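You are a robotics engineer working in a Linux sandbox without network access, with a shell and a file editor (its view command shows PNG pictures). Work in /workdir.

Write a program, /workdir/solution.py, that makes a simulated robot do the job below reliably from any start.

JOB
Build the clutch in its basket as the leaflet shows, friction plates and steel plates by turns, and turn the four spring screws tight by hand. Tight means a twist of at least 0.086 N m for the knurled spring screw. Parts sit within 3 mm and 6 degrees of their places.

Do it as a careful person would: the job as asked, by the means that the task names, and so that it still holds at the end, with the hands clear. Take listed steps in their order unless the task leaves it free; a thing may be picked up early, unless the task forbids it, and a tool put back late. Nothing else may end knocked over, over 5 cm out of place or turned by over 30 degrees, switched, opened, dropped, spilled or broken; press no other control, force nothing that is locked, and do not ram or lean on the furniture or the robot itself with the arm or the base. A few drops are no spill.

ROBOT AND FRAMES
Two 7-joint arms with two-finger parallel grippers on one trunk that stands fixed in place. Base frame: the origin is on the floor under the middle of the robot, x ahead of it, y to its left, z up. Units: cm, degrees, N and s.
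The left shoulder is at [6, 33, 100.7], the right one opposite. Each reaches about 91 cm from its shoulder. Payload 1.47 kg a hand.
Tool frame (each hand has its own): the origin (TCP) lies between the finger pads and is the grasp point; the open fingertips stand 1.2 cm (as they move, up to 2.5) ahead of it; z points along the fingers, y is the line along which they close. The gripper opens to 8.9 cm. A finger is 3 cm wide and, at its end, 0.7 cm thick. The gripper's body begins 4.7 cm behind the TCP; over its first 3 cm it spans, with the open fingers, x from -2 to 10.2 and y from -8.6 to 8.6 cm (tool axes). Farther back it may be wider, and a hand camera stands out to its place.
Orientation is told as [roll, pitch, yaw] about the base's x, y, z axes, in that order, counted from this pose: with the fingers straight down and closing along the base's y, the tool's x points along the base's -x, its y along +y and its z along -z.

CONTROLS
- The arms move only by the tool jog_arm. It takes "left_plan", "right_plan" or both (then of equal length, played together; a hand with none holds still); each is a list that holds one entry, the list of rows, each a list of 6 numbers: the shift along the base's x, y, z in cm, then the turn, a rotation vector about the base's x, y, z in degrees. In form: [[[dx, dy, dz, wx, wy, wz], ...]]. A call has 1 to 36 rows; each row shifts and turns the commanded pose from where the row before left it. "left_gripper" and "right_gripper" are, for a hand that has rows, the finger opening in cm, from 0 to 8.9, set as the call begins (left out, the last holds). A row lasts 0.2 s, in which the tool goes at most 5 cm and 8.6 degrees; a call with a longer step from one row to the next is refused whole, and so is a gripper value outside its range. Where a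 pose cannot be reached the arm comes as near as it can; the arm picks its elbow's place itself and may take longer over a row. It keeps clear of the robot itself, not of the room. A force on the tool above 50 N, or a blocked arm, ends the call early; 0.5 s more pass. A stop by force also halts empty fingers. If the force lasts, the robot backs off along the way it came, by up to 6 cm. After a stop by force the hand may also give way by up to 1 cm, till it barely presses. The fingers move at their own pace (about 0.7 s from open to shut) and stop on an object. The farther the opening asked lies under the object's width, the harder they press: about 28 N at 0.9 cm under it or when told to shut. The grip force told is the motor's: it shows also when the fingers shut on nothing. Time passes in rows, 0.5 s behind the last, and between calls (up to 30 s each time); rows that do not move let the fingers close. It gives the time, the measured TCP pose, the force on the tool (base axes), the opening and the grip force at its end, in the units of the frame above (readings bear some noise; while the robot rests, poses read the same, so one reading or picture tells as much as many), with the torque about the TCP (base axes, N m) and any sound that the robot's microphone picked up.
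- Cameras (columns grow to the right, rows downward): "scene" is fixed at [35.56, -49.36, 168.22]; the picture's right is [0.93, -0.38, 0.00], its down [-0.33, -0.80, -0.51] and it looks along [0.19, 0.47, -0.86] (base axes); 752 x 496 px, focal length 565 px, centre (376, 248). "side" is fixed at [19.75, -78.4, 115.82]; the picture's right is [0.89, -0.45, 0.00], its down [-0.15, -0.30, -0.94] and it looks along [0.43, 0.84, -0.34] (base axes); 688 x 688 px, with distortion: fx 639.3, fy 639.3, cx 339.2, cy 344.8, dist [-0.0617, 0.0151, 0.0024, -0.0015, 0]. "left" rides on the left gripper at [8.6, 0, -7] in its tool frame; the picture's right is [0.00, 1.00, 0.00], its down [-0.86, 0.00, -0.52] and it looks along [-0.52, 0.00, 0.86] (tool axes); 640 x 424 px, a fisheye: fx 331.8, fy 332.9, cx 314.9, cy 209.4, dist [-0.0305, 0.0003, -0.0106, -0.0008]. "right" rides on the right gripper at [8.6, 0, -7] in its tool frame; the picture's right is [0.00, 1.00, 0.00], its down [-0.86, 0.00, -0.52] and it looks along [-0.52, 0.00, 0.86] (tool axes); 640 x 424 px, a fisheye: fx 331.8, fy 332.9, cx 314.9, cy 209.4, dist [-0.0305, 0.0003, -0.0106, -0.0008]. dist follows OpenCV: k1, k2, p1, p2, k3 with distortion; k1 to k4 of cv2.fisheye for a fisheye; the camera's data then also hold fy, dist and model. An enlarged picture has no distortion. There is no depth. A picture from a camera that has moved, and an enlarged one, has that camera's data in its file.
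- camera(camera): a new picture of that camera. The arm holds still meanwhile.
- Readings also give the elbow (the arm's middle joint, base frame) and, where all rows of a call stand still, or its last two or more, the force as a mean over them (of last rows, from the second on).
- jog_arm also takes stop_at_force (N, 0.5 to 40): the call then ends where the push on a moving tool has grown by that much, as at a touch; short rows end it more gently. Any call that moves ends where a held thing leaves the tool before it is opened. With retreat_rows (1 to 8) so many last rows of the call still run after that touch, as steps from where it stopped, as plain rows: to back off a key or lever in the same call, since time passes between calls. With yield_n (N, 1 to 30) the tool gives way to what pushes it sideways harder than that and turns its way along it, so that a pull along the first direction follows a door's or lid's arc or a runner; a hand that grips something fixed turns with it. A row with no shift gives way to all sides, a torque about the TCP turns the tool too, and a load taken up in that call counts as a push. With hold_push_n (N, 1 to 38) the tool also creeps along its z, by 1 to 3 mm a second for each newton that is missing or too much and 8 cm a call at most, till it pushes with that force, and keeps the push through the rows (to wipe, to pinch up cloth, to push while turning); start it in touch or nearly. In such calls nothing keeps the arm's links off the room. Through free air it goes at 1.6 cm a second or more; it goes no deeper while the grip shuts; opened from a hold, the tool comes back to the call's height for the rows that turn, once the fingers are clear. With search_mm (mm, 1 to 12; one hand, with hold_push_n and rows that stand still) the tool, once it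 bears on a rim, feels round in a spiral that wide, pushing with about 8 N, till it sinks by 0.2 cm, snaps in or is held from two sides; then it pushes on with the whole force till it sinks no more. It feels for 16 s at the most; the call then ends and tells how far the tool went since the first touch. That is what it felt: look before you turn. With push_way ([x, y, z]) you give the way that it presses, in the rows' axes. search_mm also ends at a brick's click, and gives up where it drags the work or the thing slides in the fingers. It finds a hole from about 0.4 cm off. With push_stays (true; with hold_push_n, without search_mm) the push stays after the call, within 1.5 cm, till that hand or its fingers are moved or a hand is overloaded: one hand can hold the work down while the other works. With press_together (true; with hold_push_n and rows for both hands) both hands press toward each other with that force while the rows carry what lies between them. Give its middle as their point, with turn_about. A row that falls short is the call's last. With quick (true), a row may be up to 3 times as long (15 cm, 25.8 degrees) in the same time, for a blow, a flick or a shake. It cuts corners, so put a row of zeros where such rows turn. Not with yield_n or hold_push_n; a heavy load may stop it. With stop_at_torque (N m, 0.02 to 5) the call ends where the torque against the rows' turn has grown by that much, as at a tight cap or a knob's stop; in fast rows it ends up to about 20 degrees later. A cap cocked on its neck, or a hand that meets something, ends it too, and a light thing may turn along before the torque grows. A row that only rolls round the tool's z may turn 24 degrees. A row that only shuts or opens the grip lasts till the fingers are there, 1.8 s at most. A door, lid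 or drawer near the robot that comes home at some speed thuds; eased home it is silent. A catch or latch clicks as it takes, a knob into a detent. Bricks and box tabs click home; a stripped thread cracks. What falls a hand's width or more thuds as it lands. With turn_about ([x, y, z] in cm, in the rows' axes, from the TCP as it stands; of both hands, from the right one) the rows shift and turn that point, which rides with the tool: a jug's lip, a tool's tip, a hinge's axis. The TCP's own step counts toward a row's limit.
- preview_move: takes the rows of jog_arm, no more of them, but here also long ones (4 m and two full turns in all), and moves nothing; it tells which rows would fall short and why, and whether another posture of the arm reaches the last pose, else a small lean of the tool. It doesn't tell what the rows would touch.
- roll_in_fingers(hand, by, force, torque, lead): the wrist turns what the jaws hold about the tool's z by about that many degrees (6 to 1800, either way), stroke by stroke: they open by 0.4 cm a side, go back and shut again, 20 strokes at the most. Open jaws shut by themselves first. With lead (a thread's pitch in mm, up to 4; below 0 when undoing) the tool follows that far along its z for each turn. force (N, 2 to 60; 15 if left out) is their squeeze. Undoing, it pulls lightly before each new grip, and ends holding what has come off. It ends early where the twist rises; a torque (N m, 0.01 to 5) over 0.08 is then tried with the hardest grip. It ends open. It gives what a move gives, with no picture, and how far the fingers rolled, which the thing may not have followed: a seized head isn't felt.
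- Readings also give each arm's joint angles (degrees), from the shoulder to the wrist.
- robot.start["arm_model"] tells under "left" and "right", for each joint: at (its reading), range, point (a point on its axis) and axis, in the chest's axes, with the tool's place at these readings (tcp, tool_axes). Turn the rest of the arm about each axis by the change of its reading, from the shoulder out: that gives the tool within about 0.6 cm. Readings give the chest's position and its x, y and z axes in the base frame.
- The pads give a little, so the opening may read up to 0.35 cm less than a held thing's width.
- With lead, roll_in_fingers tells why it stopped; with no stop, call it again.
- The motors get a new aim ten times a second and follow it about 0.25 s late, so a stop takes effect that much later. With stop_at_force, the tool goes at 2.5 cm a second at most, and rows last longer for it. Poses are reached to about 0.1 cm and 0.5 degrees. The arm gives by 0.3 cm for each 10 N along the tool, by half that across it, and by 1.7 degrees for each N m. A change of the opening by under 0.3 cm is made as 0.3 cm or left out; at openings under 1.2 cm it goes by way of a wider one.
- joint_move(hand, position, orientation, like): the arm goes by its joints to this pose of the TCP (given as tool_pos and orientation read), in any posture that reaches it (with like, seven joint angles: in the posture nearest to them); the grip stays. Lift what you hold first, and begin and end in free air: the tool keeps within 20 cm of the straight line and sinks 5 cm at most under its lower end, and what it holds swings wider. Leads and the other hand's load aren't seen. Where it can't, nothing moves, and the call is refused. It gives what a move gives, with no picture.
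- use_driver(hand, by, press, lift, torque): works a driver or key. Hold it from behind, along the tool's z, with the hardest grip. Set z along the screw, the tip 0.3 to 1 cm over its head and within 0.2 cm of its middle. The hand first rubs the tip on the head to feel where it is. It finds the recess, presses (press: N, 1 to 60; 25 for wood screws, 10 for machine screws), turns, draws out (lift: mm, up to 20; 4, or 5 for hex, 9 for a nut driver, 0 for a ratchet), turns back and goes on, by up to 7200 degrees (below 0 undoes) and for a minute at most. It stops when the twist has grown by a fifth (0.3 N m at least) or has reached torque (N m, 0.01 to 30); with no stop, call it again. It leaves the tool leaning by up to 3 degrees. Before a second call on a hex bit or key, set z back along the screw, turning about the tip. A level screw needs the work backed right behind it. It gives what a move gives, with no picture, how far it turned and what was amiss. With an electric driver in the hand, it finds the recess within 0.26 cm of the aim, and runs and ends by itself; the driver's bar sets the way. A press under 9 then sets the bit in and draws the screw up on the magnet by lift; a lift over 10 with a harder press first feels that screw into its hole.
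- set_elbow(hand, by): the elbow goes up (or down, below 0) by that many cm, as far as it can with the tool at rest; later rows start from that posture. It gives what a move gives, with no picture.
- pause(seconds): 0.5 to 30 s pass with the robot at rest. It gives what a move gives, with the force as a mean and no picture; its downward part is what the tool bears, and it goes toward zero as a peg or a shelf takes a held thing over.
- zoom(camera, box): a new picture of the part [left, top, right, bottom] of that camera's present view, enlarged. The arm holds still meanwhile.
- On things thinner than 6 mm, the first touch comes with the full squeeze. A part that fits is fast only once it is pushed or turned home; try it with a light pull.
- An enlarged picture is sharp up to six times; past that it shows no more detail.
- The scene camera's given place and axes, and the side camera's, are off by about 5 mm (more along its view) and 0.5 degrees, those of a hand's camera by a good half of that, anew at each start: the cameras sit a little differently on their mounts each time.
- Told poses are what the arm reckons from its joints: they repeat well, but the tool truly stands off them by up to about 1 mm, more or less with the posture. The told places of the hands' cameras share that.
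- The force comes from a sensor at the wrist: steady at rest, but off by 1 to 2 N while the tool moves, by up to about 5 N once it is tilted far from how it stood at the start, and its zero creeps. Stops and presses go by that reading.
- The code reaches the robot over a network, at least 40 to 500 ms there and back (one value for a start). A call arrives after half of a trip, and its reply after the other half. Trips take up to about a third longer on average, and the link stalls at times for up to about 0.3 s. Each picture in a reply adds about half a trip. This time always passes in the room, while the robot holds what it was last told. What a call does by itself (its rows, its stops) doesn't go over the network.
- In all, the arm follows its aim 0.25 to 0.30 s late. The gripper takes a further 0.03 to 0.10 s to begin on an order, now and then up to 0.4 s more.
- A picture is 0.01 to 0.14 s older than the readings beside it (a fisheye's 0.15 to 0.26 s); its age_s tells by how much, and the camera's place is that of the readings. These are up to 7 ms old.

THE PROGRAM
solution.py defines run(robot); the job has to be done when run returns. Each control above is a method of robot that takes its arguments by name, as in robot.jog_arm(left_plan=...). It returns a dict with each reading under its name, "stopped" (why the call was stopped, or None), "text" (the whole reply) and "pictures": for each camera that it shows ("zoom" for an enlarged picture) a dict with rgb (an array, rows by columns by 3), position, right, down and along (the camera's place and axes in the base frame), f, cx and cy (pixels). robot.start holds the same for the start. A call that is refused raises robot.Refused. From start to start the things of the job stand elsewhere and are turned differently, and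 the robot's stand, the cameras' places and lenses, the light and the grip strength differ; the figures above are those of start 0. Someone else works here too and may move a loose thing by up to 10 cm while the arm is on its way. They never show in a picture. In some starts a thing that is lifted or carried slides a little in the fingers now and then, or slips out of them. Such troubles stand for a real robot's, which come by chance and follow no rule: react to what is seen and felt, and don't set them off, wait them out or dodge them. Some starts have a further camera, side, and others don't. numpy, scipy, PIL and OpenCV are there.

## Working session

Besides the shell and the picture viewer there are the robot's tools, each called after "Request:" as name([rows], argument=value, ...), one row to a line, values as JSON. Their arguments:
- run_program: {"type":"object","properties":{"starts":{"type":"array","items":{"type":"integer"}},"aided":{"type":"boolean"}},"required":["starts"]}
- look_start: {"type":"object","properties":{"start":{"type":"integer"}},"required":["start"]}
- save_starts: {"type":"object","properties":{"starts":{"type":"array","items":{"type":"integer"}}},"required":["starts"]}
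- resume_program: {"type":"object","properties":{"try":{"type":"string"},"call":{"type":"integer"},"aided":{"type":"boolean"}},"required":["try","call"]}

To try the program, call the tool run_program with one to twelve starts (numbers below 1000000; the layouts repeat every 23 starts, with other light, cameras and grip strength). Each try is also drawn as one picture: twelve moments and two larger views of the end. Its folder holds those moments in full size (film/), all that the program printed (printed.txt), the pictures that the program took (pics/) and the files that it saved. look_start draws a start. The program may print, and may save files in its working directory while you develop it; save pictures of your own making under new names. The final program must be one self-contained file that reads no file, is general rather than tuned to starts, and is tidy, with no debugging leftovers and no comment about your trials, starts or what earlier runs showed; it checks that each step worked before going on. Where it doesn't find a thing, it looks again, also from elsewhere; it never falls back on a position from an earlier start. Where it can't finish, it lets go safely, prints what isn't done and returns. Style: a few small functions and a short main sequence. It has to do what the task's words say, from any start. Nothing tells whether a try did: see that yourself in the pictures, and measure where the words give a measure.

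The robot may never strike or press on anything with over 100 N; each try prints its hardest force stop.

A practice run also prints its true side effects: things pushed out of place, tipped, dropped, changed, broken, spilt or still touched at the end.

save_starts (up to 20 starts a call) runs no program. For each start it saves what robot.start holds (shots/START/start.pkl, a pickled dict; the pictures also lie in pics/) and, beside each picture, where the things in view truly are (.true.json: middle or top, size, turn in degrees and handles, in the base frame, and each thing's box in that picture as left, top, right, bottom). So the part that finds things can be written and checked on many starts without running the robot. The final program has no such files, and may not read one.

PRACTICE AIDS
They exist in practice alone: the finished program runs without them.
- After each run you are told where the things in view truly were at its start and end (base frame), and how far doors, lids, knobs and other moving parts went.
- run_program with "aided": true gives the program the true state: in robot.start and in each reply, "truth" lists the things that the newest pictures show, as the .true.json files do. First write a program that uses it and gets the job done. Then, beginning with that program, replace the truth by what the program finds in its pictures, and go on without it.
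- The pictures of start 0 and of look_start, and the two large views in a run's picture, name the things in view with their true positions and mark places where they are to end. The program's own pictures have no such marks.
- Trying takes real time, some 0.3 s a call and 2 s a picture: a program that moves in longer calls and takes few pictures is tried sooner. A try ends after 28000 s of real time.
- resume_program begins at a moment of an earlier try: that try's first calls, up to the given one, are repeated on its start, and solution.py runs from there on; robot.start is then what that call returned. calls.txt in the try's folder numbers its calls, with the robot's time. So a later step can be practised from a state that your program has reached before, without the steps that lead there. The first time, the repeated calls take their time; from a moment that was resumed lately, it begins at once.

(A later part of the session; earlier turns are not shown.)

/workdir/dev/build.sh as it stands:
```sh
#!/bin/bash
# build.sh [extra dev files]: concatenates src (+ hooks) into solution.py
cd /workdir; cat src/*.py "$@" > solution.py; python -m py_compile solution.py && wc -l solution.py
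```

```bash
cd /workdir; d=$(ls -d runs/*_start29 | tail -1); grep -v "refit\|reach_for q\|carry\|put_back" $d/log.txt | cut -c1-170
```

```text
[1 427s]    pause []
[3 433s] candidates pressure plate [[66.0, 6.0]]
[9 443s] inspect l pressure plate q0.90 s1.00 [65.99  7.82 78.05] tilt 36 err [-0.01  0.02  0.05] true tilt 36 1.3s
[9 443s] plan l total 1.5 grip 0.0 crowd 0.0 w2.20 lean 0 goal [0.  0.  6.3] 0.3s
[12 454s]   lower off 0.07 F [-0.2  1.1  3.7] j [ 2. 51. 13. 76. 29. 62. 45.]
[19 469s] DROPPED ====== (0.5, 2.5, 0) [([66.1, 8.0, 78.0], 35)]
[22 482s]   lower off 0.07 F [-0.4  0.6  3.9] j [ 2. 50. 12. 76. 30. 62. 44.]
[29 497s] inspect l pressure plate q0.64 s0.07 ('NONE at', array([63.99, -1.02, 79.54])) 1.8s
[34 514s] inspect r pressure plate q0.63 s0.09 ('NONE at', array([64.03, -0.92, 79.49])) 1.4s
[38 526s] candidates pressure plate [[66.0, 7.0]]
[44 537s] inspect l pressure plate q0.90 s1.00 [66.24  8.01 77.99] tilt 35 err [ 0.04  0.01 -0.01] true tilt 35 1.2s
[44 537s] plan l total 2.0 grip 0.0 crowd 0.0 w2.20 lean 0 goal [0.  0.  6.3] 0.3s
[48 548s]   lower off 0.06 F [-0.4  0.6  3.6] j [-4. 53. 22. 74. 20. 62. 33.]
[55 560s] DROPPED ====== (-2, 3.5, 0) [([59.4, 7.6, 77.9], 34)]
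[58 571s]   lower off 0.05 F [0.1 0.2 3.8] j [-2. 53. 19. 74. 22. 62. 32.]
[65 586s] inspect l pressure plate q0.67 s0.00 ('NONE at', array([63.99, -1.02, 79.54])) 1.4s
[71 603s] inspect r pressure plate q0.66 s0.03 ('NONE at', array([64.03, -0.92, 79.49])) 1.4s
[75 616s] candidates pressure plate [[59.0, 6.0]]
[81 626s] inspect l pressure plate q0.93 s1.00 [59.38  7.68 77.9 ] tilt 34 err [-0.02 -0.02  0.  ] true tilt 34 1.2s
[81 626s] plan l total 2.4 grip 0.0 crowd 0.0 w2.20 lean 0 goal [0.  0.  6.3] 0.3s
[85 638s]   lower off 0.04 F [-0.3  2.5  1.3] j [ -1.  27.  28. 123.  57.   8.   4.]
[94 658s] DROPPED ====== (-1, 5.5, 0) [([62.1, 11.4, 76.0], 10)]
[98 675s]   lower off 0.07 F [-0.1  2.6  0.7] j [ 10.  26.  16. 121.  66.  12.  -2.]
[104 688s] inspect l pressure plate q0.69 s0.00 ('NONE at', array([63.99, -1.02, 79.54])) 1.4s
[110 706s] inspect r pressure plate q0.64 s0.00 ('NONE at', array([64.03, -0.92, 79.49])) 1.4s
[114 719s] candidates pressure plate [[62.0, 11.0]]
[120 729s] inspect l pressure plate q1.00 s0.91 [62.13 11.41 75.96] tilt 10 err [ 0.03  0.01 -0.04] true tilt 10 1.3s
[120 729s] plan l total 3.1 grip 1.1 crowd 0.0 w2.20 lean 22 goal [0.   0.   6.14] 0.3s
[123 740s]   lower off 0.02 F [ 0.  -1.2 -0.6] j [ 23.  45.  -0.  79.  -6.  66. -19.]
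[131 757s] DROPPED ====== (-5, 4.5, 0) [([59.0, 3.4, 79.7], 46)]
[134 772s]   lower off 0.04 F [ 0.1 -0.6 -0.4] j [ 25.  45.  -2.  79.  -4.  66. -20.]
[140 784s] inspect l pressure plate q0.56 s0.24 ('NONE at', array([63.99, -1.02, 79.54])) 1.8s
[146 802s] inspect r pressure plate q0.59 s0.21 ('NONE at', array([64.03, -0.92, 79.49])) 1.6s
[150 815s] candidates pressure plate [[58.0, 2.0], [59.0, -1.0]]
[156 825s] inspect l pressure plate q0.91 s1.00 [58.99  3.34 79.66] tilt 46 err [-0.01 -0.06 -0.04] true tilt 46 1.4s
[156 825s] plan l total 4.0 grip 0.6 crowd 0.0 w2.20 lean 12 goal [0.  0.  6.3] 0.4s
[160 839s]   lower off 0.09 F [-0.4  3.4 -0.5] j [  9.  32.  26. 134.  22. -32.  54.]
[167 853s] DROPPED ====== (2, 9, 0) [([66.0, 7.9, 78.0], 36)]
[171 867s]   lower off 0.09 F [ 0.3  3.4 -0.6] j [ 10.  32.  25. 134.  21. -33.  55.]
[178 882s] inspect l pressure plate q0.66 s0.09 ('NONE at', array([63.99, -1.02, 79.54])) 1.4s
[185 901s] inspect r pressure plate q0.66 s0.10 ('NONE at', array([64.03, -0.92, 79.49])) 1.5s
[189 914s] candidates pressure plate [[66.0, 6.0]]
[195 924s] inspect l pressure plate q0.91 s1.00 [65.98  7.82 78.08] tilt 36 err [-0.02 -0.08  0.08] true tilt 36 1.3s
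[195 924s] plan l total 4.2 grip 1.1 crowd 0.0 w2.20 lean 22 goal [0.   0.   6.14] 0.3s
[198 935s]   lower off 0.07 F [-0.1  1.3  1.2] j [14. 39.  5. 92. 19. 40. 55.]
[205 948s] DROPPED ====== (-1, -7, 0) [([60.9, -10.1, 77.9], 33)]
[208 960s]   lower off 0.08 F [-0.3  1.3  1.6] j [13. 39.  5. 93. 20. 40. 54.]
[215 975s] inspect l pressure plate q0.64 s0.05 ('NONE at', array([63.99, -1.02, 79.54])) 1.5s
[221 992s] inspect r pressure plate q0.64 s0.04 ('NONE at', array([64.03, -0.92, 79.49])) 1.4s
[225 1005s] candidates pressure plate []
[227 1009s] candidates pressure plate []
[230 1015s] candidates pressure plate [[61.0, -11.0]]
[237 1028s] inspect l pressure plate q0.94 s1.00 [ 60.84 -10.08  77.88] tilt 34 err [-0.06  0.02 -0.02] true tilt 33 1.2s
[237 1028s] plan l total 5.6 grip 1.1 crowd 0.0 w2.20 lean 22 goal [0.   0.   6.14] 0.1s
[240 1038s]   lower off 0.07 F [ 0.5  1.5 -3. ] j [ 50.  52.  -5.  71. -28.  54.   3.]
[248 1054s] DROPPED ====== (-3, 11, 0) [([61.2, 9.1, 77.8], 33)]
[251 1067s]   lower off 0.10 F [ 0.4  1.5 -3. ] j [ 49.  52.  -4.  70. -29.  54.   3.]
[257 1079s] inspect l pressure plate q0.67 s0.00 ('NONE at', array([63.99, -1.02, 79.54])) 1.4s
[263 1097s] inspect r pressure plate q0.66 s0.00 ('NONE at', array([64.03, -0.92, 79.49])) 1.5s
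[267 1110s] candidates pressure plate [[61.0, 8.0]]
[273 1120s] inspect l pressure plate q0.84 s1.00 [61.22  9.11 77.76] tilt 33 err [ 0.02  0.01 -0.04] true tilt 33 1.4s
[273 1120s] plan l total 4.6 grip 1.1 crowd 0.0 w2.20 lean 22 goal [0.   0.   6.14] 0.3s
[277 1132s]   lower off 0.05 F [-1.   1.8  4.5] j [ 2. 39.  7. 97. 50. 58. 11.]
[284 1149s] DROPPED ====== (-8, 1, 0) [([55.3, -0.1, 78.1], 37)]
[287 1165s]   lower off 0.04 F [-0.9  1.8  4.3] j [ 3. 39.  6. 97. 51. 58. 10.]
[293 1178s] inspect l pressure plate q0.64 s0.12 ('NONE at', array([63.99, -1.02, 79.54])) 1.7s
[299 1196s] inspect r pressure plate q0.62 s0.11 ('NONE at', array([64.03, -0.92, 79.49])) 1.7s
[303 1209s] candidates pressure plate [[56.0, -2.0]]
[309 1220s] inspect l pressure plate q0.90 s1.00 [55.24 -0.11 78.11] tilt 38 err [-0.06 -0.01  0.01] true tilt 37 1.3s
[309 1220s] plan l total 5.7 grip 1.1 crowd 0.0 w2.20 lean 22 goal [0.   0.   6.14] 0.4s
[312 1231s]   lower off 0.08 F [ 0.3  0.9 -3. ] j [ 34.  29.   7. 109. -40.  40.  32.]
[319 1245s] DROPPED ====== (0.3, 1.2, 0) [([64.3, 0.1, 82.2], 0)]
[320 1248s]    jog_arm ['left hand out of reach, approached as far as the arm can: row 6 (row 6: the arm is stretched; short by 0.8 cm and 0.0 degrees)']
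[322 1256s]   lower off 0.03 F [ 0.2  1.4 -2.7] j [ 36.  29.   5. 109. -39.  40.  32.]
[330 1268s] inspect l pressure plate q0.98 s1.00 [64.3   0.11 82.16] tilt 0 err [ 0.    0.01 -0.04] true tilt 0 1.7s
[330 1268s] plan l total 8.4 grip 1.1 crowd 0.0 w2.20 lean 22 goal [0.   0.   6.14] 0.3s
[337 1286s] inspect r pressure plate q1.00 s1.00 [64.34  0.25 82.1 ] tilt 0 err [ 0.04  0.15 -0.1 ] true tilt 0 1.2s
[337 1286s] plan r total 6.0 grip 0.0 crowd 0.0 w2.20 lean 0 goal [0.  0.  6.3] 0.3s
[341 1300s] plan l total 6.2 grip 0.0 crowd 0.0 w2.20 lean 0 goal [ 0.33 50.8   0.75] 0.4s
[344 1309s] plan r total 3.9 grip 0.0 crowd 0.0 w2.20 lean 0 goal [  1.24 -50.     0.75] 0.3s
[347 1320s]   lower off 0.03 F [0.7 1.6 0.1] j [  26.   48.    5.   67.   -5.   66. -102.]
[350 1324s] swing TROUBLE a pose is out of reach
[351 1329s]   lower off 0.10 F [ 0.7  1.8 -1.4] j [  26.   48.    6.   67.   -5.   66. -102.]
[359 1345s] inspect r pressure plate q0.98 s1.00 [64.41  0.28 82.09] tilt 0 err [ 0.01  0.08 -0.11] true tilt 0 1.8s
[359 1345s] plan r total 6.0 grip 0.0 crowd 0.0 w2.20 lean 0 goal [0.  0.  6.3] 0.3s
[367 1366s] inspect l pressure plate q1.00 s1.00 [64.36  0.15 82.15] tilt 0 err [-0.04 -0.05 -0.05] true tilt 0 1.3s
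[367 1366s] plan l total 8.4 grip 1.1 crowd 0.0 w2.20 lean 22 goal [0.   0.   6.14] 0.3s
[371 1378s] plan r total 4.9 grip 0.0 crowd 0.0 w2.20 lean 0 goal [  1.24 -50.     0.75] 0.4s
[374 1389s]   lower off 0.06 F [0.6 1.4 0. ] j [  32.   48.   -4.   66.    3.   66. -106.]
[383 1411s]   lower off 0.06 F [ 0.9  1.3 -0.9] j [-14.  41.  -3.  90.   1.  48. 104.]
[391 1428s] inspect r pressure plate q1.00 s1.00 [ 65.24 -50.83  74.98] tilt 0 err [ 0.14  0.07 -0.02] true tilt 0 1.6s
[391 1428s] plan r total 3.7 grip 0.0 crowd 0.0 w2.20 lean 0 goal [0.  0.  6.3] 0.3s
[394 1439s]   lower off 0.02 F [0.8 1.4 0. ] j [-18.  42.   1.  90.  -1.  48.  15.]
[402 1457s]   lower off 0.06 F [0.9 2.  0.6] j [  26.   46.    4.   72.   -4.   62. -104.]
[404 1462s] Traceback (most recent call last):
  File "solution.py", line 1362, in run
    try: _run(_Robot(robot))
         ~~~~^^^^^^^^^^^^^^^
  File "solution.py", line 1395, in _run
    build_in(bench, PRESSURE, seat); _log('BUILT ======', [(t['centre'], t.get('tilt')) for t in _S['truth'] if 'plate' in t['name'] and 'rest' not in t['name']])
    ~~~~~~~~^^^^^^^^^^^^^^^^^^^^^^^
  File "solution.py", line 1212, in build_in
    raise Trouble(f"a {part.name} is not in its place")
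<run_path>.Trouble: a pressure plate is not in its place
```

```bash
cd /workdir; dev/build.sh dev/hook.py; cp -r src keep/src_036; sed -n '/^\[241 /,/^\[330 /p' runs/034_start45/log.txt | cut -c1-170 | head -50
```

```text
1364 solution.py
[241 554s] inspect r spring q0.51 s0.37 [60.82 -6.91 75.24] tilt 90 err [-0.28  0.09  0.14] true tilt 0 1.3s
[241 554s] plan r total 2.8 grip 1.0 crowd 0.0 w1.75 lean 90 goal [-1.91  1.91  7.  ] 0.4s
[243 560s]   reach_for q0.51 s0.72 [60.82 -6.91 75.24] tilt 90 err [-0.28  0.09  0.14] true tilt 0 out [0. 0. 0.]
[244 566s]   lower off 0.06 F [ 0.1 -0.3 -0.2] j [31. 44. -8. 87.  7. 50. -1.]
[246 570s]   carry from [  1.11 -20.49   6.45] min [ -1.   -20.49   6.45] max [ 1.11 -0.23 13.16] rows 21 first out 0
[250 582s]    jog_arm ["stopped in row 8 (right hand): the force on the tool changed by as much as was asked; the commanded pose now lies on the row's line, as far along 
[251 584s]    jog_arm ["stopped in row 4 (right hand): the force on the tool changed by as much as was asked; the commanded pose now lies on the row's line, as far along 
[251 584s]   lower off 1.24 F [ 0.2 -0.4  0.4] j [ 79.  67. -23.  71. -76.  74. 135.]
[252 601s]    jog_arm ['the right tool went since the first touch: [-0.01, 0.07, -0.05]']
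[252 601s] place TROUBLE the spring does not go onto its post
[255 614s]   lower off 0.09 F [ 0.1 -0.8  0. ] j [ 15.  44.  14.  87. -12.  50.  10.]
[255 614s] put_back
[262 628s] inspect r spring q0.51 s0.03 ('NONE at', array([56.97, 16.  , 80.63])) 0.9s
[269 649s] inspect l spring q0.54 s0.04 ('NONE at', array([57.14, 15.91, 80.69])) 0.9s
[272 659s] candidates spring [[62.0, -20.0], [61.0, -7.0], [64.0, -12.0], [54.0, 9.0], [65.0, 20.0]]
[278 670s] inspect r spring q0.54 s0.44 [ 61.51 -19.96  75.1 ] tilt 90 err [-0.19  0.04  0.  ] true tilt 0 1.1s
[278 670s] plan r total 3.1 grip 1.0 crowd 0.0 w1.75 lean 90 goal [-1.91  1.91  7.2 ] 0.3s
[280 675s]   reach_for q0.53 s0.75 [ 61.51 -19.96  75.1 ] tilt 90 err [-0.19  0.04  0.  ] true tilt 0 out [0. 0. 0.]
[281 681s]   lower off 0.06 F [ 0.3 -0.8  0. ] j [ 22.  37. -10.  99.   9.  44.  -7.]
[283 685s]   carry from [  1.68 -32.7    6.21] min [ -3.2  -32.7    6.21] max [ 1.68  1.03 13.25] rows 22 first out 0
[287 698s]    jog_arm ["stopped in row 10 (right hand): the force on the tool changed by as much as was asked; the commanded pose now lies on the row's line, as far along
[288 699s]    jog_arm ["stopped in row 4 (right hand): the force on the tool changed by as much as was asked; the commanded pose now lies on the row's line, as far along 
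[288 699s]   lower off 0.90 F [ 0.1 -0.9  0. ] j [  10.   62.   19.   81.   86.   71. -142.]
[289 716s]    jog_arm ['the right tool went since the first touch: [0.11, -0.17, -0.01]']
[289 716s] place TROUBLE the spring does not go onto its post
[293 731s]   lower off 0.05 F [ 0.3 -0.7  0.3] j [ 30.  38. -20.  99.  17.  45. -12.]
[293 731s] put_back
[300 745s] inspect r spring q0.50 s0.04 ('NONE at', array([56.97, 16.  , 80.63])) 0.8s
[308 767s] inspect l spring q0.55 s0.03 ('NONE at', array([57.14, 15.91, 80.69])) 0.9s
[311 777s] candidates spring [[62.0, -20.0], [61.0, -7.0], [64.0, -12.0], [65.0, 20.0], [57.0, 7.0]]
[318 789s] inspect r spring q0.54 s0.71 [ 61.67 -19.96  75.  ] tilt 0 err [-0.03  0.14 -0.1 ] true tilt 0 1.0s
[318 789s] plan r total 1.3 grip 0.6 crowd 0.0 w1.75 lean 12 goal [-1.91  1.91  7.  ] 1.3s
[320 796s]   reach_for q0.85 s0.99 [ 61.67 -19.96  75.  ] tilt 0 err [-0.03  0.14 -0.1 ] true tilt 0 out [0. 0. 0.]
[321 801s]   lower off 0.02 F [ 0.  -0.7 -0.2] j [ 28.  30. -15. 116.  15.  24.  -6.]
[323 805s]   carry from [  3.21 -31.28   5.81] min [ -0.43 -31.28   5.81] max [ 4.31 -0.99 10.81] rows 11 first out 0
[326 816s]   lower off 0.07 F [ 0.2 -0.5 -0.3] j [48. 47. -6. 74.  5. 48.  1.]
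[333 828s] inspect r spring q0.78 s0.60 [56.94 16.08 80.59] tilt 2 err [-0.06  0.18 -0.11] true tilt 0 1.1s
[336 834s] candidates spring [[61.0, -7.0], [64.0, -12.0], [64.0, 10.0], [65.0, 20.0], [38.0, -15.0]]
[343 847s] inspect r spring q0.53 s0.66 [60.98 -6.84 74.95] tilt 0 err [-0.12  0.16 -0.15] true tilt 0 1.3s
[343 847s] plan r total 1.2 grip 0.6 crowd 0.0 w1.75 lean 12 goal [ 1.91 -1.91  7.  ] 1.3s
[345 854s]   reach_for q0.75 s1.00 [60.98 -6.84 74.95] tilt 0 err [-0.12  0.16 -0.15] true tilt 0 out [0. 0. 0.]
[346 859s]   lower off 0.07 F [ 0.  -0.6 -0.2] j [ 30.  34.  -4. 106.   4.  28.  -2.]
[348 863s]   carry from [  2.54 -18.27   6.11] min [  2.54 -18.27   6.11] max [ 3.24 -4.56 10.43] rows 6 first out 0
[351 872s]   lower off 0.05 F [ 0.3 -0.3 -0.4] j [39. 48.  1. 72. -1. 49. -1.]
[358 884s] inspect r spring q0.74 s0.50 [60.79 12.3  80.8 ] tilt 3 err [-0.11  0.2   0.1 ] true tilt 0 1.1s
[360 890s] candidates spring [[64.0, -12.0], [65.0, 20.0], [52.0, 12.0], [62.0, 8.0], [66.0, 6.0]]
[366 901s] inspect r spring q0.60 s0.76 [ 64.04 -11.5   74.97] tilt 0 err [-0.06  0.1  -0.13] true tilt 0 1.2s
[366 901s] plan r total 0.9 grip 0.6 crowd 0.0 w1.75 lean 12 goal [-1.91 -1.91  7.  ] 1.3s
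[368 908s]   reach_for q0.88 s0.96 [ 64.04 -11.5   74.97] tilt 0 err [-0.06  0.1  -0.13] true tilt 0 out [0. 0. 0.]
[369 914s]   lower off 0.04 F [-0.2 -0.7 -0.3] j [ 30.  36. -10. 104.  12.  29.  -7.]
```

Request:
run_program(starts=[46,47,48,49,50,51,52,53,54,55,56,57], aided=true)

```text
start 46: the program ran to its end; ended at 1972 s after 633 calls; force stops 0; side effects: none; picture: runs/037_start46/film.png
truly, at the start (base frame, cm): brown friction plate middle [54.0, 25.2, 75.5], turned -90.0 degrees; plain steel plate middle [53.5, -17.6, 75.5], turned -80.0 degrees; brown friction plate middle [54.0, 40.6, 75.5], turned -72.0 degrees; plain steel plate middle [53.4, -32.6, 75.5], turned -58.0 degrees; brown friction plate middle [69.5, 25.2, 75.5], turned -54.0 degrees; red pressure plate middle [65.3, 47.3, 75.9], turned 125.0 degrees; clutch spring middle [50.9, -2.7, 75.1], turned -34.0 degrees; clutch spring middle [64.1, -22.2, 75.1], turned 165.0 degrees; clutch spring middle [66.3, -27.8, 75.1], turned 68.0 degrees; clutch spring middle [63.6, -33.6, 75.1], turned -62.0 degrees; knurled spring screw middle [64.0, -9.2, 75.0], turned 67.0 degrees; knurled spring screw middle [74.3, -19.3, 76.0], turned -89.0 degrees; knurled spring screw middle [82.6, -24.8, 75.0], turned 51.0 degrees; knurled spring screw middle [84.9, -20.3, 75.0], turned -17.0 degrees; wooden plate rest middle [53.4, -25.1, 74.7], turned -91.0 degrees; wooden plate rest middle [54.0, 32.9, 74.7], turned -90.0 degrees
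truly, at the end (base frame, cm): brown friction plate middle [64.0, 3.9, 78.6], turned -90.0 degrees; plain steel plate middle [64.1, 4.0, 78.4], turned -60.0 degrees; brown friction plate middle [64.0, 3.9, 78.2], turned -90.0 degrees; plain steel plate middle [64.0, 3.9, 78.0], turned -61.0 degrees; brown friction plate middle [64.1, 4.0, 77.7], turned -45.0 degrees; red pressure plate middle [64.0, 4.0, 79.8], turned 90.0 degrees; clutch spring middle [62.1, 2.1, 80.7], turned -43.0 degrees; clutch spring middle [65.9, 2.0, 80.7], turned 179.0 degrees; clutch spring middle [62.1, 6.0, 80.7], turned 87.0 degrees; clutch spring middle [66.0, 5.9, 80.7], turned -27.0 degrees; knurled spring screw middle [65.9, 2.1, 81.6], turned -169.0 degrees; knurled spring screw middle [65.9, 5.9, 81.6], turned -29.0 degrees; knurled spring screw middle [62.1, 2.1, 81.6], turned -24.0 degrees; knurled spring screw middle [62.1, 5.9, 81.6], turned -65.0 degrees; wooden plate rest middle [54.0, 32.9, 74.7], turned -90.0 degrees; wooden plate rest middle [53.5, -25.1, 74.7], turned -91.0 degrees
The clutch is built and its four screws are tight.

start 47: the program ran to its end; ended at 124 s after 40 calls; force stops 0; side effects: none; picture: runs/037_start47/film.png
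truly, at the start (base frame, cm): brown friction plate middle [50.4, 30.9, 75.5], turned -90.0 degrees; plain steel plate middle [49.5, -3.9, 75.5], turned -82.0 degrees; brown friction plate middle [50.4, 46.3, 75.5], turned -72.0 degrees; plain steel plate middle [48.7, -18.8, 75.5], turned -60.0 degrees; brown friction plate middle [65.0, 33.3, 75.5], turned -54.0 degrees; red pressure plate middle [61.7, 55.3, 76.0], turned 164.0 degrees; clutch spring middle [68.3, -1.2, 75.1], turned 73.0 degrees; clutch spring middle [60.3, -5.7, 75.1], turned -174.0 degrees; clutch spring middle [61.3, -14.9, 75.1], turned -117.0 degrees; clutch spring middle [61.9, -20.3, 75.1], turned -113.0 degrees; knurled spring screw middle [59.4, 1.0, 75.0], turned -38.0 degrees; knurled spring screw middle [79.5, -13.0, 75.0], turned 84.0 degrees; knurled spring screw middle [66.7, -5.9, 75.0], turned -53.0 degrees; knurled spring screw middle [74.9, -18.8, 75.0], turned -7.0 degrees; wooden plate rest middle [49.1, -11.3, 74.7], turned -93.0 degrees; wooden plate rest middle [50.4, 38.6, 74.7], turned -90.0 degrees
truly, at the end (base frame, cm): brown friction plate middle [50.4, 30.9, 75.5], turned -90.0 degrees; plain steel plate middle [49.5, -3.9, 75.5], turned -82.0 degrees; brown friction plate middle [50.4, 46.3, 75.5], turned -72.0 degrees; plain steel plate middle [48.7, -18.8, 75.5], turned -60.0 degrees; brown friction plate middle [65.0, 33.3, 75.5], turned -54.0 degrees; red pressure plate middle [61.7, 55.3, 76.0], turned 164.0 degrees; clutch spring middle [68.3, -1.2, 75.1], turned 73.0 degrees; clutch spring middle [60.3, -5.7, 75.1], turned -174.0 degrees; clutch spring middle [61.3, -14.9, 75.1], turned -117.0 degrees; clutch spring middle [61.9, -20.3, 75.1],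 turned -113.0 degrees; knurled spring screw middle [59.4, 1.0, 75.0], turned -38.0 degrees; knurled spring screw middle [79.5, -13.0, 75.0], turned 84.0 degrees; knurled spring screw middle [66.7, -5.9, 75.0], turned -53.0 degrees; knurled spring screw middle [74.9, -18.8, 75.0], turned -7.0 degrees; wooden plate rest middle [50.4, 38.6, 74.7], turned -90.0 degrees; wooden plate rest middle [65.0, 41.0, 74.7], turned -90.0 degrees
Giving up: the basket is not clear to see. Not done: finding the basket, friction plate, steel plate, friction plate, steel plate, friction plate, pressure plate, spring 1, spring 2, spring 3, spring 4, screw 1, screw 2, screw 3, screw 4.

start 48: the program ran to its end; ended at 1859 s after 519 calls; force stops 0; side effects: none; picture: runs/037_start48/film.png
truly, at the start (base frame, cm): brown friction plate middle [52.3, 20.6, 75.5], turned -95.0 degrees; plain steel plate middle [55.8, -23.5, 75.5], turned -83.0 degrees; brown friction plate middle [53.6, 35.9, 75.5], turned -77.0 degrees; plain steel plate middle [54.6, -38.5, 75.5], turned -61.0 degrees; brown friction plate middle [67.7, 19.3, 75.5], turned -59.0 degrees; red pressure plate middle [66.3, 31.7, 76.4], turned 116.0 degrees; clutch spring middle [63.6, -13.2, 75.1], turned 17.0 degrees; clutch spring middle [66.0, -19.6, 75.1], turned -178.0 degrees; clutch spring middle [68.5, -32.8, 75.1], turned -127.0 degrees; clutch spring middle [80.8, -30.7, 75.1], turned -72.0 degrees; knurled spring screw middle [74.5, -21.4, 76.0], turned -90.0 degrees; knurled spring screw middle [85.3, -31.4, 75.0], turned 45.0 degrees; knurled spring screw middle [67.7, -28.2, 75.0], turned 106.0 degrees; knurled spring screw middle [66.0, -37.1, 75.0], turned 95.0 degrees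; wooden plate rest middle [55.2, -31.0, 74.7], turned -94.0 degrees; drilled screw block middle [74.5, -28.0, 75.1], turned -90.0 degrees
truly, at the end (base frame, cm): brown friction plate middle [64.1, -1.1, 78.6], turned -90.0 degrees; plain steel plate middle [64.0, -1.0, 78.0], turned -61.0 degrees; brown friction plate middle [64.0, -1.0, 77.7], turned -90.0 degrees; plain steel plate middle [64.0, -1.0, 78.4], turned -61.0 degrees; brown friction plate middle [64.1, -1.0, 78.2], turned -45.0 degrees; red pressure plate middle [64.0, -1.0, 79.8], turned 90.0 degrees; clutch spring middle [62.0, 1.0, 80.7], turned 22.0 degrees; clutch spring middle [62.0, -2.9, 80.7], turned -159.0 degrees; clutch spring middle [65.9, -2.9, 80.7], turned -96.0 degrees; clutch spring middle [65.9, 0.9, 80.7], turned -48.0 degrees; knurled spring screw middle [65.9, 0.9, 81.6], turned -42.0 degrees; knurled spring screw middle [65.9, -2.9, 81.6], turned -23.0 degrees; knurled spring screw middle [62.1, 0.9, 81.6], turned 155.0 degrees; knurled spring screw middle [62.1, -2.9, 81.6], turned -92.0 degrees; wooden plate rest middle [55.2, -31.0, 74.7], turned -94.0 degrees; wooden plate rest middle [52.9, 28.2, 74.7], turned -95.0 degrees
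The clutch is built and its four screws are tight.

start 49: the program ran to its end; ended at 2096 s after 609 calls; force stops 0; side effects: none; picture: runs/037_start49/film.png
truly, at the start (base frame, cm): brown friction plate middle [53.1, 24.2, 75.5], turned -92.0 degrees; plain steel plate middle [55.1, -19.7, 75.5], turned -85.0 degrees; brown friction plate middle [53.7, 39.6, 75.5], turned -74.0 degrees; plain steel plate middle [53.5, -34.6, 75.5], turned -63.0 degrees; brown friction plate middle [68.6, 23.6, 75.5], turned -56.0 degrees; red pressure plate middle [63.5, 47.7, 75.8], turned -85.0 degrees; clutch spring middle [51.6, -7.3, 75.1], turned -45.0 degrees; clutch spring middle [66.2, -19.4, 75.1], turned -89.0 degrees; clutch spring middle [68.6, -24.8, 75.1], turned 111.0 degrees; clutch spring middle [65.6, -43.3, 75.1], turned 128.0 degrees; knurled spring screw middle [74.5, -16.4, 76.0], turned -90.0 degrees; knurled spring screw middle [74.5, -20.8, 76.0], turned -90.0 degrees; knurled spring screw middle [84.8, -25.8, 75.0], turned 11.0 degrees; knurled spring screw middle [66.9, -32.4, 75.0], turned 95.0 degrees; wooden plate rest middle [54.3, -27.1, 74.7], turned -96.0 degrees; wooden plate rest middle [53.4, 31.9, 74.7], turned -92.0 degrees
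truly, at the end (base frame, cm): brown friction plate middle [64.0, 4.0, 78.6], turned -89.0 degrees; plain steel plate middle [63.9, 4.0, 78.0], turned -60.0 degrees; brown friction plate middle [64.0, 4.0, 78.2], turned -91.0 degrees; plain steel plate middle [64.0, 4.1, 78.4], turned -60.0 degrees; brown friction plate middle [64.0, 4.0, 77.7], turned -45.0 degrees; red pressure plate middle [64.0, 4.0, 79.8], turned 180.0 degrees; clutch spring middle [62.1, 2.0, 80.7], turned -41.0 degrees; clutch spring middle [66.0, 2.1, 80.7], turned -72.0 degrees; clutch spring middle [62.1, 5.8, 80.7], turned 155.0 degrees; clutch spring middle [65.9, 5.9, 80.7], turned 164.0 degrees; knurled spring screw middle [62.1, 5.9, 81.6], turned -22.0 degrees; knurled spring screw middle [65.9, 5.9, 81.6], turned -29.0 degrees; knurled spring screw middle [65.9, 2.1, 81.6], turned 26.0 degrees; knurled spring screw middle [62.1, 2.1, 81.6], turned -36.0 degrees; wooden plate rest middle [53.4, 31.9, 74.7], turned -92.0 degrees; wooden plate rest middle [54.3, -27.1, 74.7], turned -96.0 degrees
the arm was stopped on its way; looking again
The clutch is built and its four screws are tight.

start 50: the program ran to its end; ended at 2050 s after 606 calls; force stops 0; side effects: none; picture: runs/037_start50/film.png
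truly, at the start (base frame, cm): brown friction plate middle [52.5, 27.6, 75.5], turned -92.0 degrees; plain steel plate middle [54.3, -12.7, 75.5], turned -71.0 degrees; brown friction plate middle [53.1, 43.0, 75.5], turned -74.0 degrees; plain steel plate middle [56.3, -27.5, 75.5], turned -49.0 degrees; brown friction plate middle [70.0, 28.3, 75.5], turned -54.0 degrees; red pressure plate middle [67.3, 48.9, 76.2], turned -126.0 degrees; clutch spring middle [68.3, -1.2, 75.1], turned -63.0 degrees; clutch spring middle [68.6, -5.5, 75.1], turned 22.0 degrees; clutch spring middle [68.9, -17.0, 75.1], turned -72.0 degrees; clutch spring middle [66.9, -12.8, 75.1], turned -83.0 degrees; knurled spring screw middle [73.1, -5.7, 75.0], turned -39.0 degrees; knurled spring screw middle [78.0, -17.0, 75.0], turned -91.0 degrees; knurled spring screw middle [74.5, -20.2, 76.0], turned -90.0 degrees; knurled spring screw middle [68.3, -29.2, 75.0], turned -63.0 degrees; wooden plate rest middle [55.3, -20.1, 74.7], turned -82.0 degrees; wooden plate rest middle [52.8, 35.3, 74.7], turned -92.0 degrees
truly, at the end (base frame, cm): brown friction plate middle [64.1, 9.0, 78.6], turned -90.0 degrees; plain steel plate middle [64.0, 9.0, 78.0], turned -60.0 degrees; brown friction plate middle [64.1, 9.0, 78.2], turned -90.0 degrees; plain steel plate middle [64.0, 9.0, 78.4], turned -150.0 degrees; brown friction plate middle [64.0, 8.9, 77.7], turned -45.0 degrees; red pressure plate middle [64.0, 8.9, 79.8], turned 180.0 degrees; clutch spring middle [62.0, 7.1, 80.7], turned -49.0 degrees; clutch spring middle [65.9, 10.9, 80.7], turned 41.0 degrees; clutch spring middle [62.1, 10.9, 80.7], turned -50.0 degrees; clutch spring middle [66.0, 7.1, 80.7], turned -72.0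 degrees; knurled spring screw middle [62.1, 10.9, 81.6], turned -21.0 degrees; knurled spring screw middle [62.1, 7.1, 81.6], turned -95.0 degrees; knurled spring screw middle [65.9, 10.9, 81.6], turned -23.0 degrees; knurled spring screw middle [65.9, 7.1, 81.6], turned -146.0 degrees; wooden plate rest middle [52.8, 35.3, 74.7], turned -92.0 degrees; wooden plate rest middle [70.0, 36.0, 74.7], turned -90.0 degrees
the arm was stopped on its way; looking again
the arm was stopped on its way; looking again
The clutch is built and its four screws are tight.

start 51: the program ran to its end; ended at 2099 s after 561 calls; force stops 0; side effects: none; picture: runs/037_start51/film.png
truly, at the start (base frame, cm): brown friction plate middle [49.5, 33.3, 75.5], turned -85.0 degrees; plain steel plate middle [49.8, -14.9, 75.5], turned -84.0 degrees; brown friction plate middle [48.2, 48.6, 75.5], turned -67.0 degrees; plain steel plate middle [48.6, -29.8, 75.5], turned -62.0 degrees; brown friction plate middle [65.0, 28.3, 75.5], turned -54.0 degrees; red pressure plate middle [66.6, 42.2, 76.4], turned -152.0 degrees; clutch spring middle [64.6, -7.4, 75.1], turned -150.0 degrees; clutch spring middle [58.7, -13.7, 75.1], turned -165.0 degrees; clutch spring middle [63.2, -19.3, 75.1], turned -37.0 degrees; clutch spring middle [58.6, -25.7, 75.1], turned 99.0 degrees; knurled spring screw middle [69.5, -11.4, 76.0], turned -90.0 degrees; knurled spring screw middle [79.2, -17.3, 75.0], turned 91.0 degrees; knurled spring screw middle [76.1, -23.1, 75.0], turned -11.0 degrees; knurled spring screw middle [69.5, -24.6, 76.0], turned -90.0 degrees; wooden plate rest middle [49.2, -22.3, 74.7], turned -95.0 degrees; leaflet middle [83.9, 9.0, 87.3],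 turned -90.0 degrees
truly, at the end (base frame, cm): brown friction plate middle [59.0, 9.0, 78.2], turned -90.0 degrees; plain steel plate middle [59.0, 9.0, 78.0], turned -60.0 degrees; brown friction plate middle [58.9, 9.0, 78.6], turned -90.0 degrees; plain steel plate middle [59.0, 8.9, 78.4], turned -150.0 degrees; brown friction plate middle [59.1, 9.0, 77.7], turned -45.0 degrees; red pressure plate middle [58.9, 9.0, 79.8], turned -180.0 degrees; clutch spring middle [60.9, 10.9, 80.7], turned -133.0 degrees; clutch spring middle [60.9, 7.1, 80.7], turned -148.0 degrees; clutch spring middle [57.1, 7.1, 80.7], turned -16.0 degrees; clutch spring middle [57.0, 10.9, 80.7], turned 137.0 degrees; knurled spring screw middle [60.9, 10.9, 81.6], turned -58.0 degrees; knurled spring screw middle [60.9, 7.1, 81.6], turned 167.0 degrees; knurled spring screw middle [57.1, 7.1, 81.6], turned 164.0 degrees; knurled spring screw middle [57.1, 10.9, 81.6], turned -73.0 degrees; wooden plate rest middle [48.9, 40.9, 74.7], turned -85.0 degrees; wooden plate rest middle [65.0, 36.0, 74.7], turned -90.0 degrees
the screw has been moved; looking again
The clutch is built and its four screws are tight.

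start 52: the program ran to its end; ended at 1859 s after 522 calls; force stops 0; side effects: none; picture: runs/037_start52/film.png
truly, at the start (base frame, cm): brown friction plate middle [55.6, 17.7, 75.5], turned -86.0 degrees; plain steel plate middle [56.6, -24.2, 75.5], turned -86.0 degrees; brown friction plate middle [54.5, 33.0, 75.5], turned -68.0 degrees; plain steel plate middle [54.7, -39.1, 75.5], turned -64.0 degrees; brown friction plate middle [70.0, 18.2, 75.5], turned -54.0 degrees; red pressure plate middle [64.6, 27.8, 76.2], turned -159.0 degrees; clutch spring middle [61.8, -13.8, 75.1], turned -106.0 degrees; clutch spring middle [75.4, -14.8, 75.1], turned 56.0 degrees; clutch spring middle [70.1, -22.9, 75.1], turned 12.0 degrees; clutch spring middle [66.1, -39.8, 75.1], turned -37.0 degrees; knurled spring screw middle [74.5, -21.4, 76.0], turned -90.0 degrees; knurled spring screw middle [70.8, -16.1, 75.0], turned 114.0 degrees; knurled spring screw middle [74.5, -30.2, 76.0], turned -90.0 degrees; knurled spring screw middle [87.2, -35.8, 75.0], turned -101.0 degrees; wooden plate rest middle [55.6, -31.7, 74.7], turned -97.0 degrees; wooden plate rest middle [55.0, 25.4, 74.7], turned -86.0 degrees
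truly, at the end (base frame, cm): brown friction plate middle [64.0, -1.1, 78.6], turned -90.0 degrees; plain steel plate middle [64.1, -1.0, 78.0], turned -60.0 degrees; brown friction plate middle [64.1, -1.0, 77.7], turned -90.0 degrees; plain steel plate middle [63.9, -1.1, 78.4], turned -60.0 degrees; brown friction plate middle [63.9, -1.1, 78.2], turned -45.0 degrees; red pressure plate middle [63.9, -1.0, 79.8], turned 180.0 degrees; clutch spring middle [65.9, -3.0, 80.7], turned -98.0 degrees; clutch spring middle [65.9, 0.9, 80.7], turned 64.0 degrees; clutch spring middle [62.2, -2.9, 80.7], turned 35.0 degrees; clutch spring middle [62.1, 0.9, 80.7], turned 2.0 degrees; knurled spring screw middle [62.1, 0.9, 81.6], turned -65.0 degrees; knurled spring screw middle [62.1, -2.9, 81.6], turned -26.0 degrees; knurled spring screw middle [65.9, 0.9, 81.6], turned -37.0 degrees; knurled spring screw middle [65.9, -2.9, 81.6], turned -101.0 degrees; wooden plate rest middle [55.6, -31.7, 74.7], turned -97.0 degrees; wooden plate rest middle [55.0, 25.4, 74.7], turned -86.0 degrees
The clutch is built and its four screws are tight.

start 53: the program ran to its end; ended at 1781 s after 512 calls; force stops 0; side effects: none; picture: runs/037_start53/film.png
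truly, at the start (base frame, cm): brown friction plate middle [34.1, 28.8, 75.5], turned -92.0 degrees; plain steel plate middle [34.5, -13.2, 75.5], turned -83.0 degrees; brown friction plate middle [34.6, 44.2, 75.5], turned -74.0 degrees; plain steel plate middle [33.4, -28.2, 75.5], turned -61.0 degrees; brown friction plate middle [49.6, 28.2, 75.5], turned -56.0 degrees; red pressure plate middle [46.0, 44.3, 76.3], turned 22.0 degrees; clutch spring middle [42.0, -3.3, 75.1], turned -165.0 degrees; clutch spring middle [54.6, -3.0, 75.1], turned 172.0 degrees; clutch spring middle [44.2, -20.7, 75.1], turned 159.0 degrees; clutch spring middle [43.7, -14.2, 75.1], turned 4.0 degrees; knurled spring screw middle [50.3, -10.0, 76.0], turned -92.0 degrees; knurled spring screw middle [57.6, -18.3, 75.0], turned -114.0 degrees; knurled spring screw middle [71.3, -20.9, 75.0], turned -36.0 degrees; knurled spring screw middle [56.1, -29.0, 75.0], turned -52.0 degrees; leaflet middle [68.9, 9.0, 87.3], turned -90.0 degrees; wooden plate rest middle [33.9, -20.7, 74.7], turned -94.0 degrees
truly, at the end (base frame, cm): brown friction plate middle [44.0, 9.0, 78.6], turned -90.0 degrees; plain steel plate middle [44.0, 9.0, 78.4], turned 0.0 degrees; brown friction plate middle [44.0, 9.1, 77.7], turned -90.0 degrees; plain steel plate middle [43.9, 9.0, 78.0], turned 30.0 degrees; brown friction plate middle [44.0, 9.0, 78.2], turned -45.0 degrees; red pressure plate middle [44.0, 9.0, 79.8], turned -90.0 degrees; clutch spring middle [42.2, 10.9, 80.7], turned -157.0 degrees; clutch spring middle [45.9, 10.9, 80.7], turned 172.0 degrees; clutch spring middle [42.1, 7.1, 80.7], turned -166.0 degrees; clutch spring middle [45.9, 7.1, 80.7], turned 34.0 degrees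; knurled spring screw middle [45.9, 10.9, 81.6], turned -28.0 degrees; knurled spring screw middle [42.1, 10.9, 81.6], turned -22.0 degrees; knurled spring screw middle [45.9, 7.1, 81.6], turned -44.0 degrees; knurled spring screw middle [42.1, 7.1, 81.6], turned -16.0 degrees; wooden plate rest middle [34.4, 36.5, 74.7], turned -92.0 degrees; wooden plate rest middle [49.9, 35.9, 74.7], turned -92.0 degrees
The clutch is built and its four screws are tight.

start 54: the program ran to its end; ended at 1891 s after 530 calls; force stops 0; side effects: none; picture: runs/037_start54/film.png
truly, at the start (base frame, cm): brown friction plate middle [53.8, 22.4, 75.5], turned -89.0 degrees; plain steel plate middle [53.7, -21.6, 75.5], turned -71.0 degrees; brown friction plate middle [53.6, 37.8, 75.5], turned -71.0 degrees; plain steel plate middle [55.7, -36.4, 75.5], turned -49.0 degrees; brown friction plate middle [70.0, 18.3, 75.5], turned -54.0 degrees; red pressure plate middle [68.9, 42.4, 75.9], turned -114.0 degrees; clutch spring middle [64.1, -21.3, 75.1], turned 16.0 degrees; clutch spring middle [70.1, -22.9, 75.1], turned 133.0 degrees; clutch spring middle [66.9, -31.7, 75.1], turned -108.0 degrees; clutch spring middle [79.2, -42.0, 75.1], turned 153.0 degrees; knurled spring screw middle [65.9, -13.6, 75.0], turned 137.0 degrees; knurled spring screw middle [82.8, -26.2, 75.0], turned -107.0 degrees; knurled spring screw middle [76.3, -28.0, 76.0], turned -91.0 degrees; knurled spring screw middle [73.0, -39.2, 75.0], turned -69.0 degrees; wooden plate rest middle [54.7, -29.0, 74.7], turned -82.0 degrees; wooden plate rest middle [53.7, 30.1, 74.7], turned -89.0 degrees
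truly, at the end (base frame, cm): brown friction plate middle [64.0, -1.0, 78.2], turned -90.0 degrees; plain steel plate middle [64.0, -1.0, 78.0], turned -59.0 degrees; brown friction plate middle [64.0, -1.0, 78.6], turned -90.0 degrees; plain steel plate middle [64.0, -0.9, 78.4], turned -60.0 degrees; brown friction plate middle [64.0, -1.1, 77.7], turned -45.0 degrees; red pressure plate middle [64.0, -1.0, 79.8], turned 180.0 degrees; clutch spring middle [62.1, -2.9, 80.7], turned 41.0 degrees; clutch spring middle [65.9, -2.9, 80.7], turned 153.0 degrees; clutch spring middle [62.1, 0.9, 80.7], turned -74.0 degrees; clutch spring middle [65.9, 0.9, 80.7], turned -165.0 degrees; knurled spring screw middle [62.1, -2.9, 81.6], turned -120.0 degrees; knurled spring screw middle [62.1, 0.9, 81.6], turned 120.0 degrees; knurled spring screw middle [65.9, 0.9, 81.6], turned -63.0 degrees; knurled spring screw middle [65.9, -2.9, 81.6], turned -120.0 degrees; wooden plate rest middle [53.7, 30.1, 74.7], turned -89.0 degrees; wooden plate rest middle [54.7, -29.0, 74.7], turned -82.0 degrees
The clutch is built and its four screws are tight.

start 55: the program ran to its end; ended at 1780 s after 528 calls; force stops 0; side effects: none; picture: runs/037_start55/film.png
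truly, at the start (base frame, cm): brown friction plate middle [52.4, 26.0, 75.5], turned -97.0 degrees; plain steel plate middle [52.9, -17.5, 75.5], turned -66.0 degrees; brown friction plate middle [54.3, 41.2, 75.5], turned -79.0 degrees; plain steel plate middle [56.2, -32.1, 75.5], turned -44.0 degrees; brown friction plate middle [70.0, 23.3, 75.5], turned -54.0 degrees; red pressure plate middle [70.3, 45.5, 76.0], turned 58.0 degrees; clutch spring middle [56.8, -7.5, 75.1], turned 167.0 degrees; clutch spring middle [67.4, -12.0, 75.1], turned -106.0 degrees; clutch spring middle [64.8, -18.3, 75.1], turned 136.0 degrees; clutch spring middle [66.9, -26.0, 75.1], turned 97.0 degrees; knurled spring screw middle [76.1, -7.3, 75.0], turned -33.0 degrees; knurled spring screw middle [74.5, -20.8, 76.0], turned -90.0 degrees; knurled spring screw middle [74.5, -25.2, 76.0], turned -90.0 degrees; knurled spring screw middle [70.7, -31.0, 75.0], turned -170.0 degrees; wooden plate rest middle [54.5, -24.8, 74.7], turned -77.0 degrees; wooden plate rest middle [53.4, 33.6, 74.7], turned -97.0 degrees
truly, at the end (base frame, cm): brown friction plate middle [64.0, 4.1, 78.6], turned -90.0 degrees; plain steel plate middle [63.9, 4.0, 78.4], turned -60.0 degrees; brown friction plate middle [63.9, 4.0, 77.7], turned -90.0 degrees; plain steel plate middle [64.0, 3.9, 78.0], turned -60.0 degrees; brown friction plate middle [64.0, 3.9, 78.2], turned -45.0 degrees; red pressure plate middle [64.0, 4.0, 79.8], turned 0.0 degrees; clutch spring middle [65.9, 5.9, 80.7], turned 176.0 degrees; clutch spring middle [62.1, 5.9, 80.7], turned -92.0 degrees; clutch spring middle [65.9, 2.1, 80.7], turned 149.0 degrees; clutch spring middle [62.1, 2.2, 80.7], turned 127.0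 degrees; knurled spring screw middle [65.9, 2.1, 81.6], turned -156.0 degrees; knurled spring screw middle [62.1, 5.9, 81.6], turned -24.0 degrees; knurled spring screw middle [65.9, 5.9, 81.6], turned -30.0 degrees; knurled spring screw middle [62.1, 2.1, 81.6], turned -21.0 degrees; wooden plate rest middle [53.4, 33.6, 74.7], turned -97.0 degrees; wooden plate rest middle [54.5, -24.8, 74.7], turned -77.0 degrees
The clutch is built and its four screws are tight.

start 56: the program ran to its end; ended at 1998 s after 537 calls; force stops 0; side effects: none; picture: runs/037_start56/film.png
truly, at the start (base frame, cm): brown friction plate middle [52.2, 28.4, 75.5], turned -102.0 degrees; plain steel plate middle [58.9, -17.7, 75.5], turned -88.0 degrees; brown friction plate middle [55.5, 43.4, 75.5], turned -84.0 degrees; plain steel plate middle [56.6, -32.5, 75.5], turned -66.0 degrees; brown friction plate middle [70.0, 23.3, 75.5], turned -54.0 degrees; red pressure plate middle [70.4, 41.6, 76.4], turned -74.0 degrees; clutch spring middle [76.2, 0.7, 75.1], turned 180.0 degrees; clutch spring middle [70.6, -20.5, 75.1], turned 168.0 degrees; clutch spring middle [67.9, -29.5, 75.1], turned -37.0 degrees; clutch spring middle [67.5, -24.4, 75.1], turned 169.0 degrees; knurled spring screw middle [75.1, -21.3, 76.0], turned -90.0 degrees; knurled spring screw middle [86.3, -21.4, 75.0], turned 74.0 degrees; knurled spring screw middle [75.1, -30.1, 76.0], turned -90.0 degrees; knurled spring screw middle [78.6, -36.2, 75.0], turned -123.0 degrees; wooden plate rest middle [57.8, -25.1, 74.7], turned -99.0 degrees; wooden plate rest middle [53.8, 35.9, 74.7], turned -102.0 degrees
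truly, at the end (base frame, cm): brown friction plate middle [64.0, 4.0, 78.6], turned -90.0 degrees; plain steel plate middle [63.9, 4.0, 78.0], turned -60.0 degrees; brown friction plate middle [64.0, 3.9, 78.2], turned -90.0 degrees; plain steel plate middle [64.0, 4.1, 78.4], turned -60.0 degrees; brown friction plate middle [64.0, 3.9, 77.7], turned -45.0 degrees; red pressure plate middle [64.0, 4.0, 79.8], turned -90.0 degrees; clutch spring middle [65.9, 5.9, 80.7], turned 178.0 degrees; clutch spring middle [65.9, 2.1, 80.7], turned -164.0 degrees; clutch spring middle [62.1, 5.9, 80.7], turned -13.0 degrees; clutch spring middle [62.1, 2.0, 80.7], turned -168.0 degrees; knurled spring screw middle [62.1, 5.9, 81.6], turned -27.0 degrees; knurled spring screw middle [62.1, 2.1, 81.6], turned 28.0 degrees; knurled spring screw middle [65.9, 5.9, 81.6], turned -19.0 degrees; knurled spring screw middle [65.9, 2.1, 81.6], turned 161.0 degrees; wooden plate rest middle [53.8, 35.9, 74.7], turned -102.0 degrees; wooden plate rest middle [57.8, -25.1, 74.7], turned -99.0 degrees
The clutch is built and its four screws are tight.

start 57: the program ran to its end; ended at 2711 s after 1031 calls; force stops 0; side effects: cl screw2 on the floor; picture: runs/037_start57/film.png
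truly, at the start (base frame, cm): brown friction plate middle [48.5, 34.0, 75.5], turned -108.0 degrees; plain steel plate middle [53.2, -10.0, 75.5], turned -90.0 degrees; brown friction plate middle [53.2, 48.7, 75.5], turned -90.0 degrees; plain steel plate middle [50.4, -24.8, 75.5], turned -68.0 degrees; brown friction plate middle [63.2, 29.2, 75.5], turned -72.0 degrees; red pressure plate middle [64.7, 48.4, 76.0], turned 177.0 degrees; clutch spring middle [63.1, -5.8, 75.1], turned -37.0 degrees; clutch spring middle [64.9, -14.7, 75.1], turned -97.0 degrees; clutch spring middle [63.0, -24.1, 75.1], turned -76.0 degrees; clutch spring middle [63.0, -36.7, 75.1], turned -63.0 degrees; knurled spring screw middle [70.1, -4.4, 75.0], turned 127.0 degrees; knurled spring screw middle [78.0, -17.6, 75.0], turned -6.0 degrees; knurled spring screw middle [69.5, -20.2, 76.0], turned -90.0 degrees; knurled spring screw middle [77.3, -25.5, 75.0], turned -34.0 degrees; wooden plate rest middle [51.8, -17.4, 74.7], turned -101.0 degrees; drilled screw block middle [69.5, -18.0, 75.1], turned -90.0 degrees
truly, at the end (base frame, cm): brown friction plate middle [59.0, 8.9, 78.6], turned -90.0 degrees; plain steel plate middle [58.9, 9.0, 78.0], turned -60.0 degrees; brown friction plate middle [59.0, 9.0, 77.7], turned -90.0 degrees; plain steel plate middle [59.0, 8.9, 78.4], turned -60.0 degrees; brown friction plate middle [59.0, 8.9, 78.2], turned -45.0 degrees; red pressure plate middle [59.0, 9.0, 79.8], turned 90.0 degrees; clutch spring middle [57.1, 7.2, 80.7], turned -16.0 degrees; clutch spring middle [60.8, 7.0, 80.7], turned -68.0 degrees; clutch spring middle [57.1, 10.9, 80.7], turned -45.0 degrees; clutch spring middle [60.9, 10.9, 80.7], turned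 -18.0 degrees; knurled spring screw middle [57.1, 10.9, 81.6], turned 173.0 degrees; knurled spring screw middle [43.0, 43.5, 1.0], turned -69.0 degrees; knurled spring screw middle [60.9, 10.9, 81.6], turned -36.0 degrees; knurled spring screw middle [60.9, 7.1, 81.6], turned 162.0 degrees; wooden plate rest middle [50.9, 41.3, 74.7], turned -108.0 degrees; wooden plate rest middle [65.6, 36.5, 74.7], turned -108.0 degrees
the spring has been moved; looking again
no screw is to be seen where it can be gripped; looking again
no screw is to be seen where it can be gripped; looking again
no screw is to be seen where it can be gripped; looking again
no screw is to be seen where it can be gripped; looking again
no screw is to be seen where it can be gripped; looking again
no screw is to be seen where it can be gripped; looking again
no screw is to be seen where it can be gripped; looking again
no screw is to be seen where it can be gripped; looking again
no screw is to be seen where it can be gripped; looking again
no screw is to be seen where it can be gripped; looking again
no screw is to be seen where it can be gripped; looking again
Giving up: a screw is not in its place. Not done: screw 4.
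```

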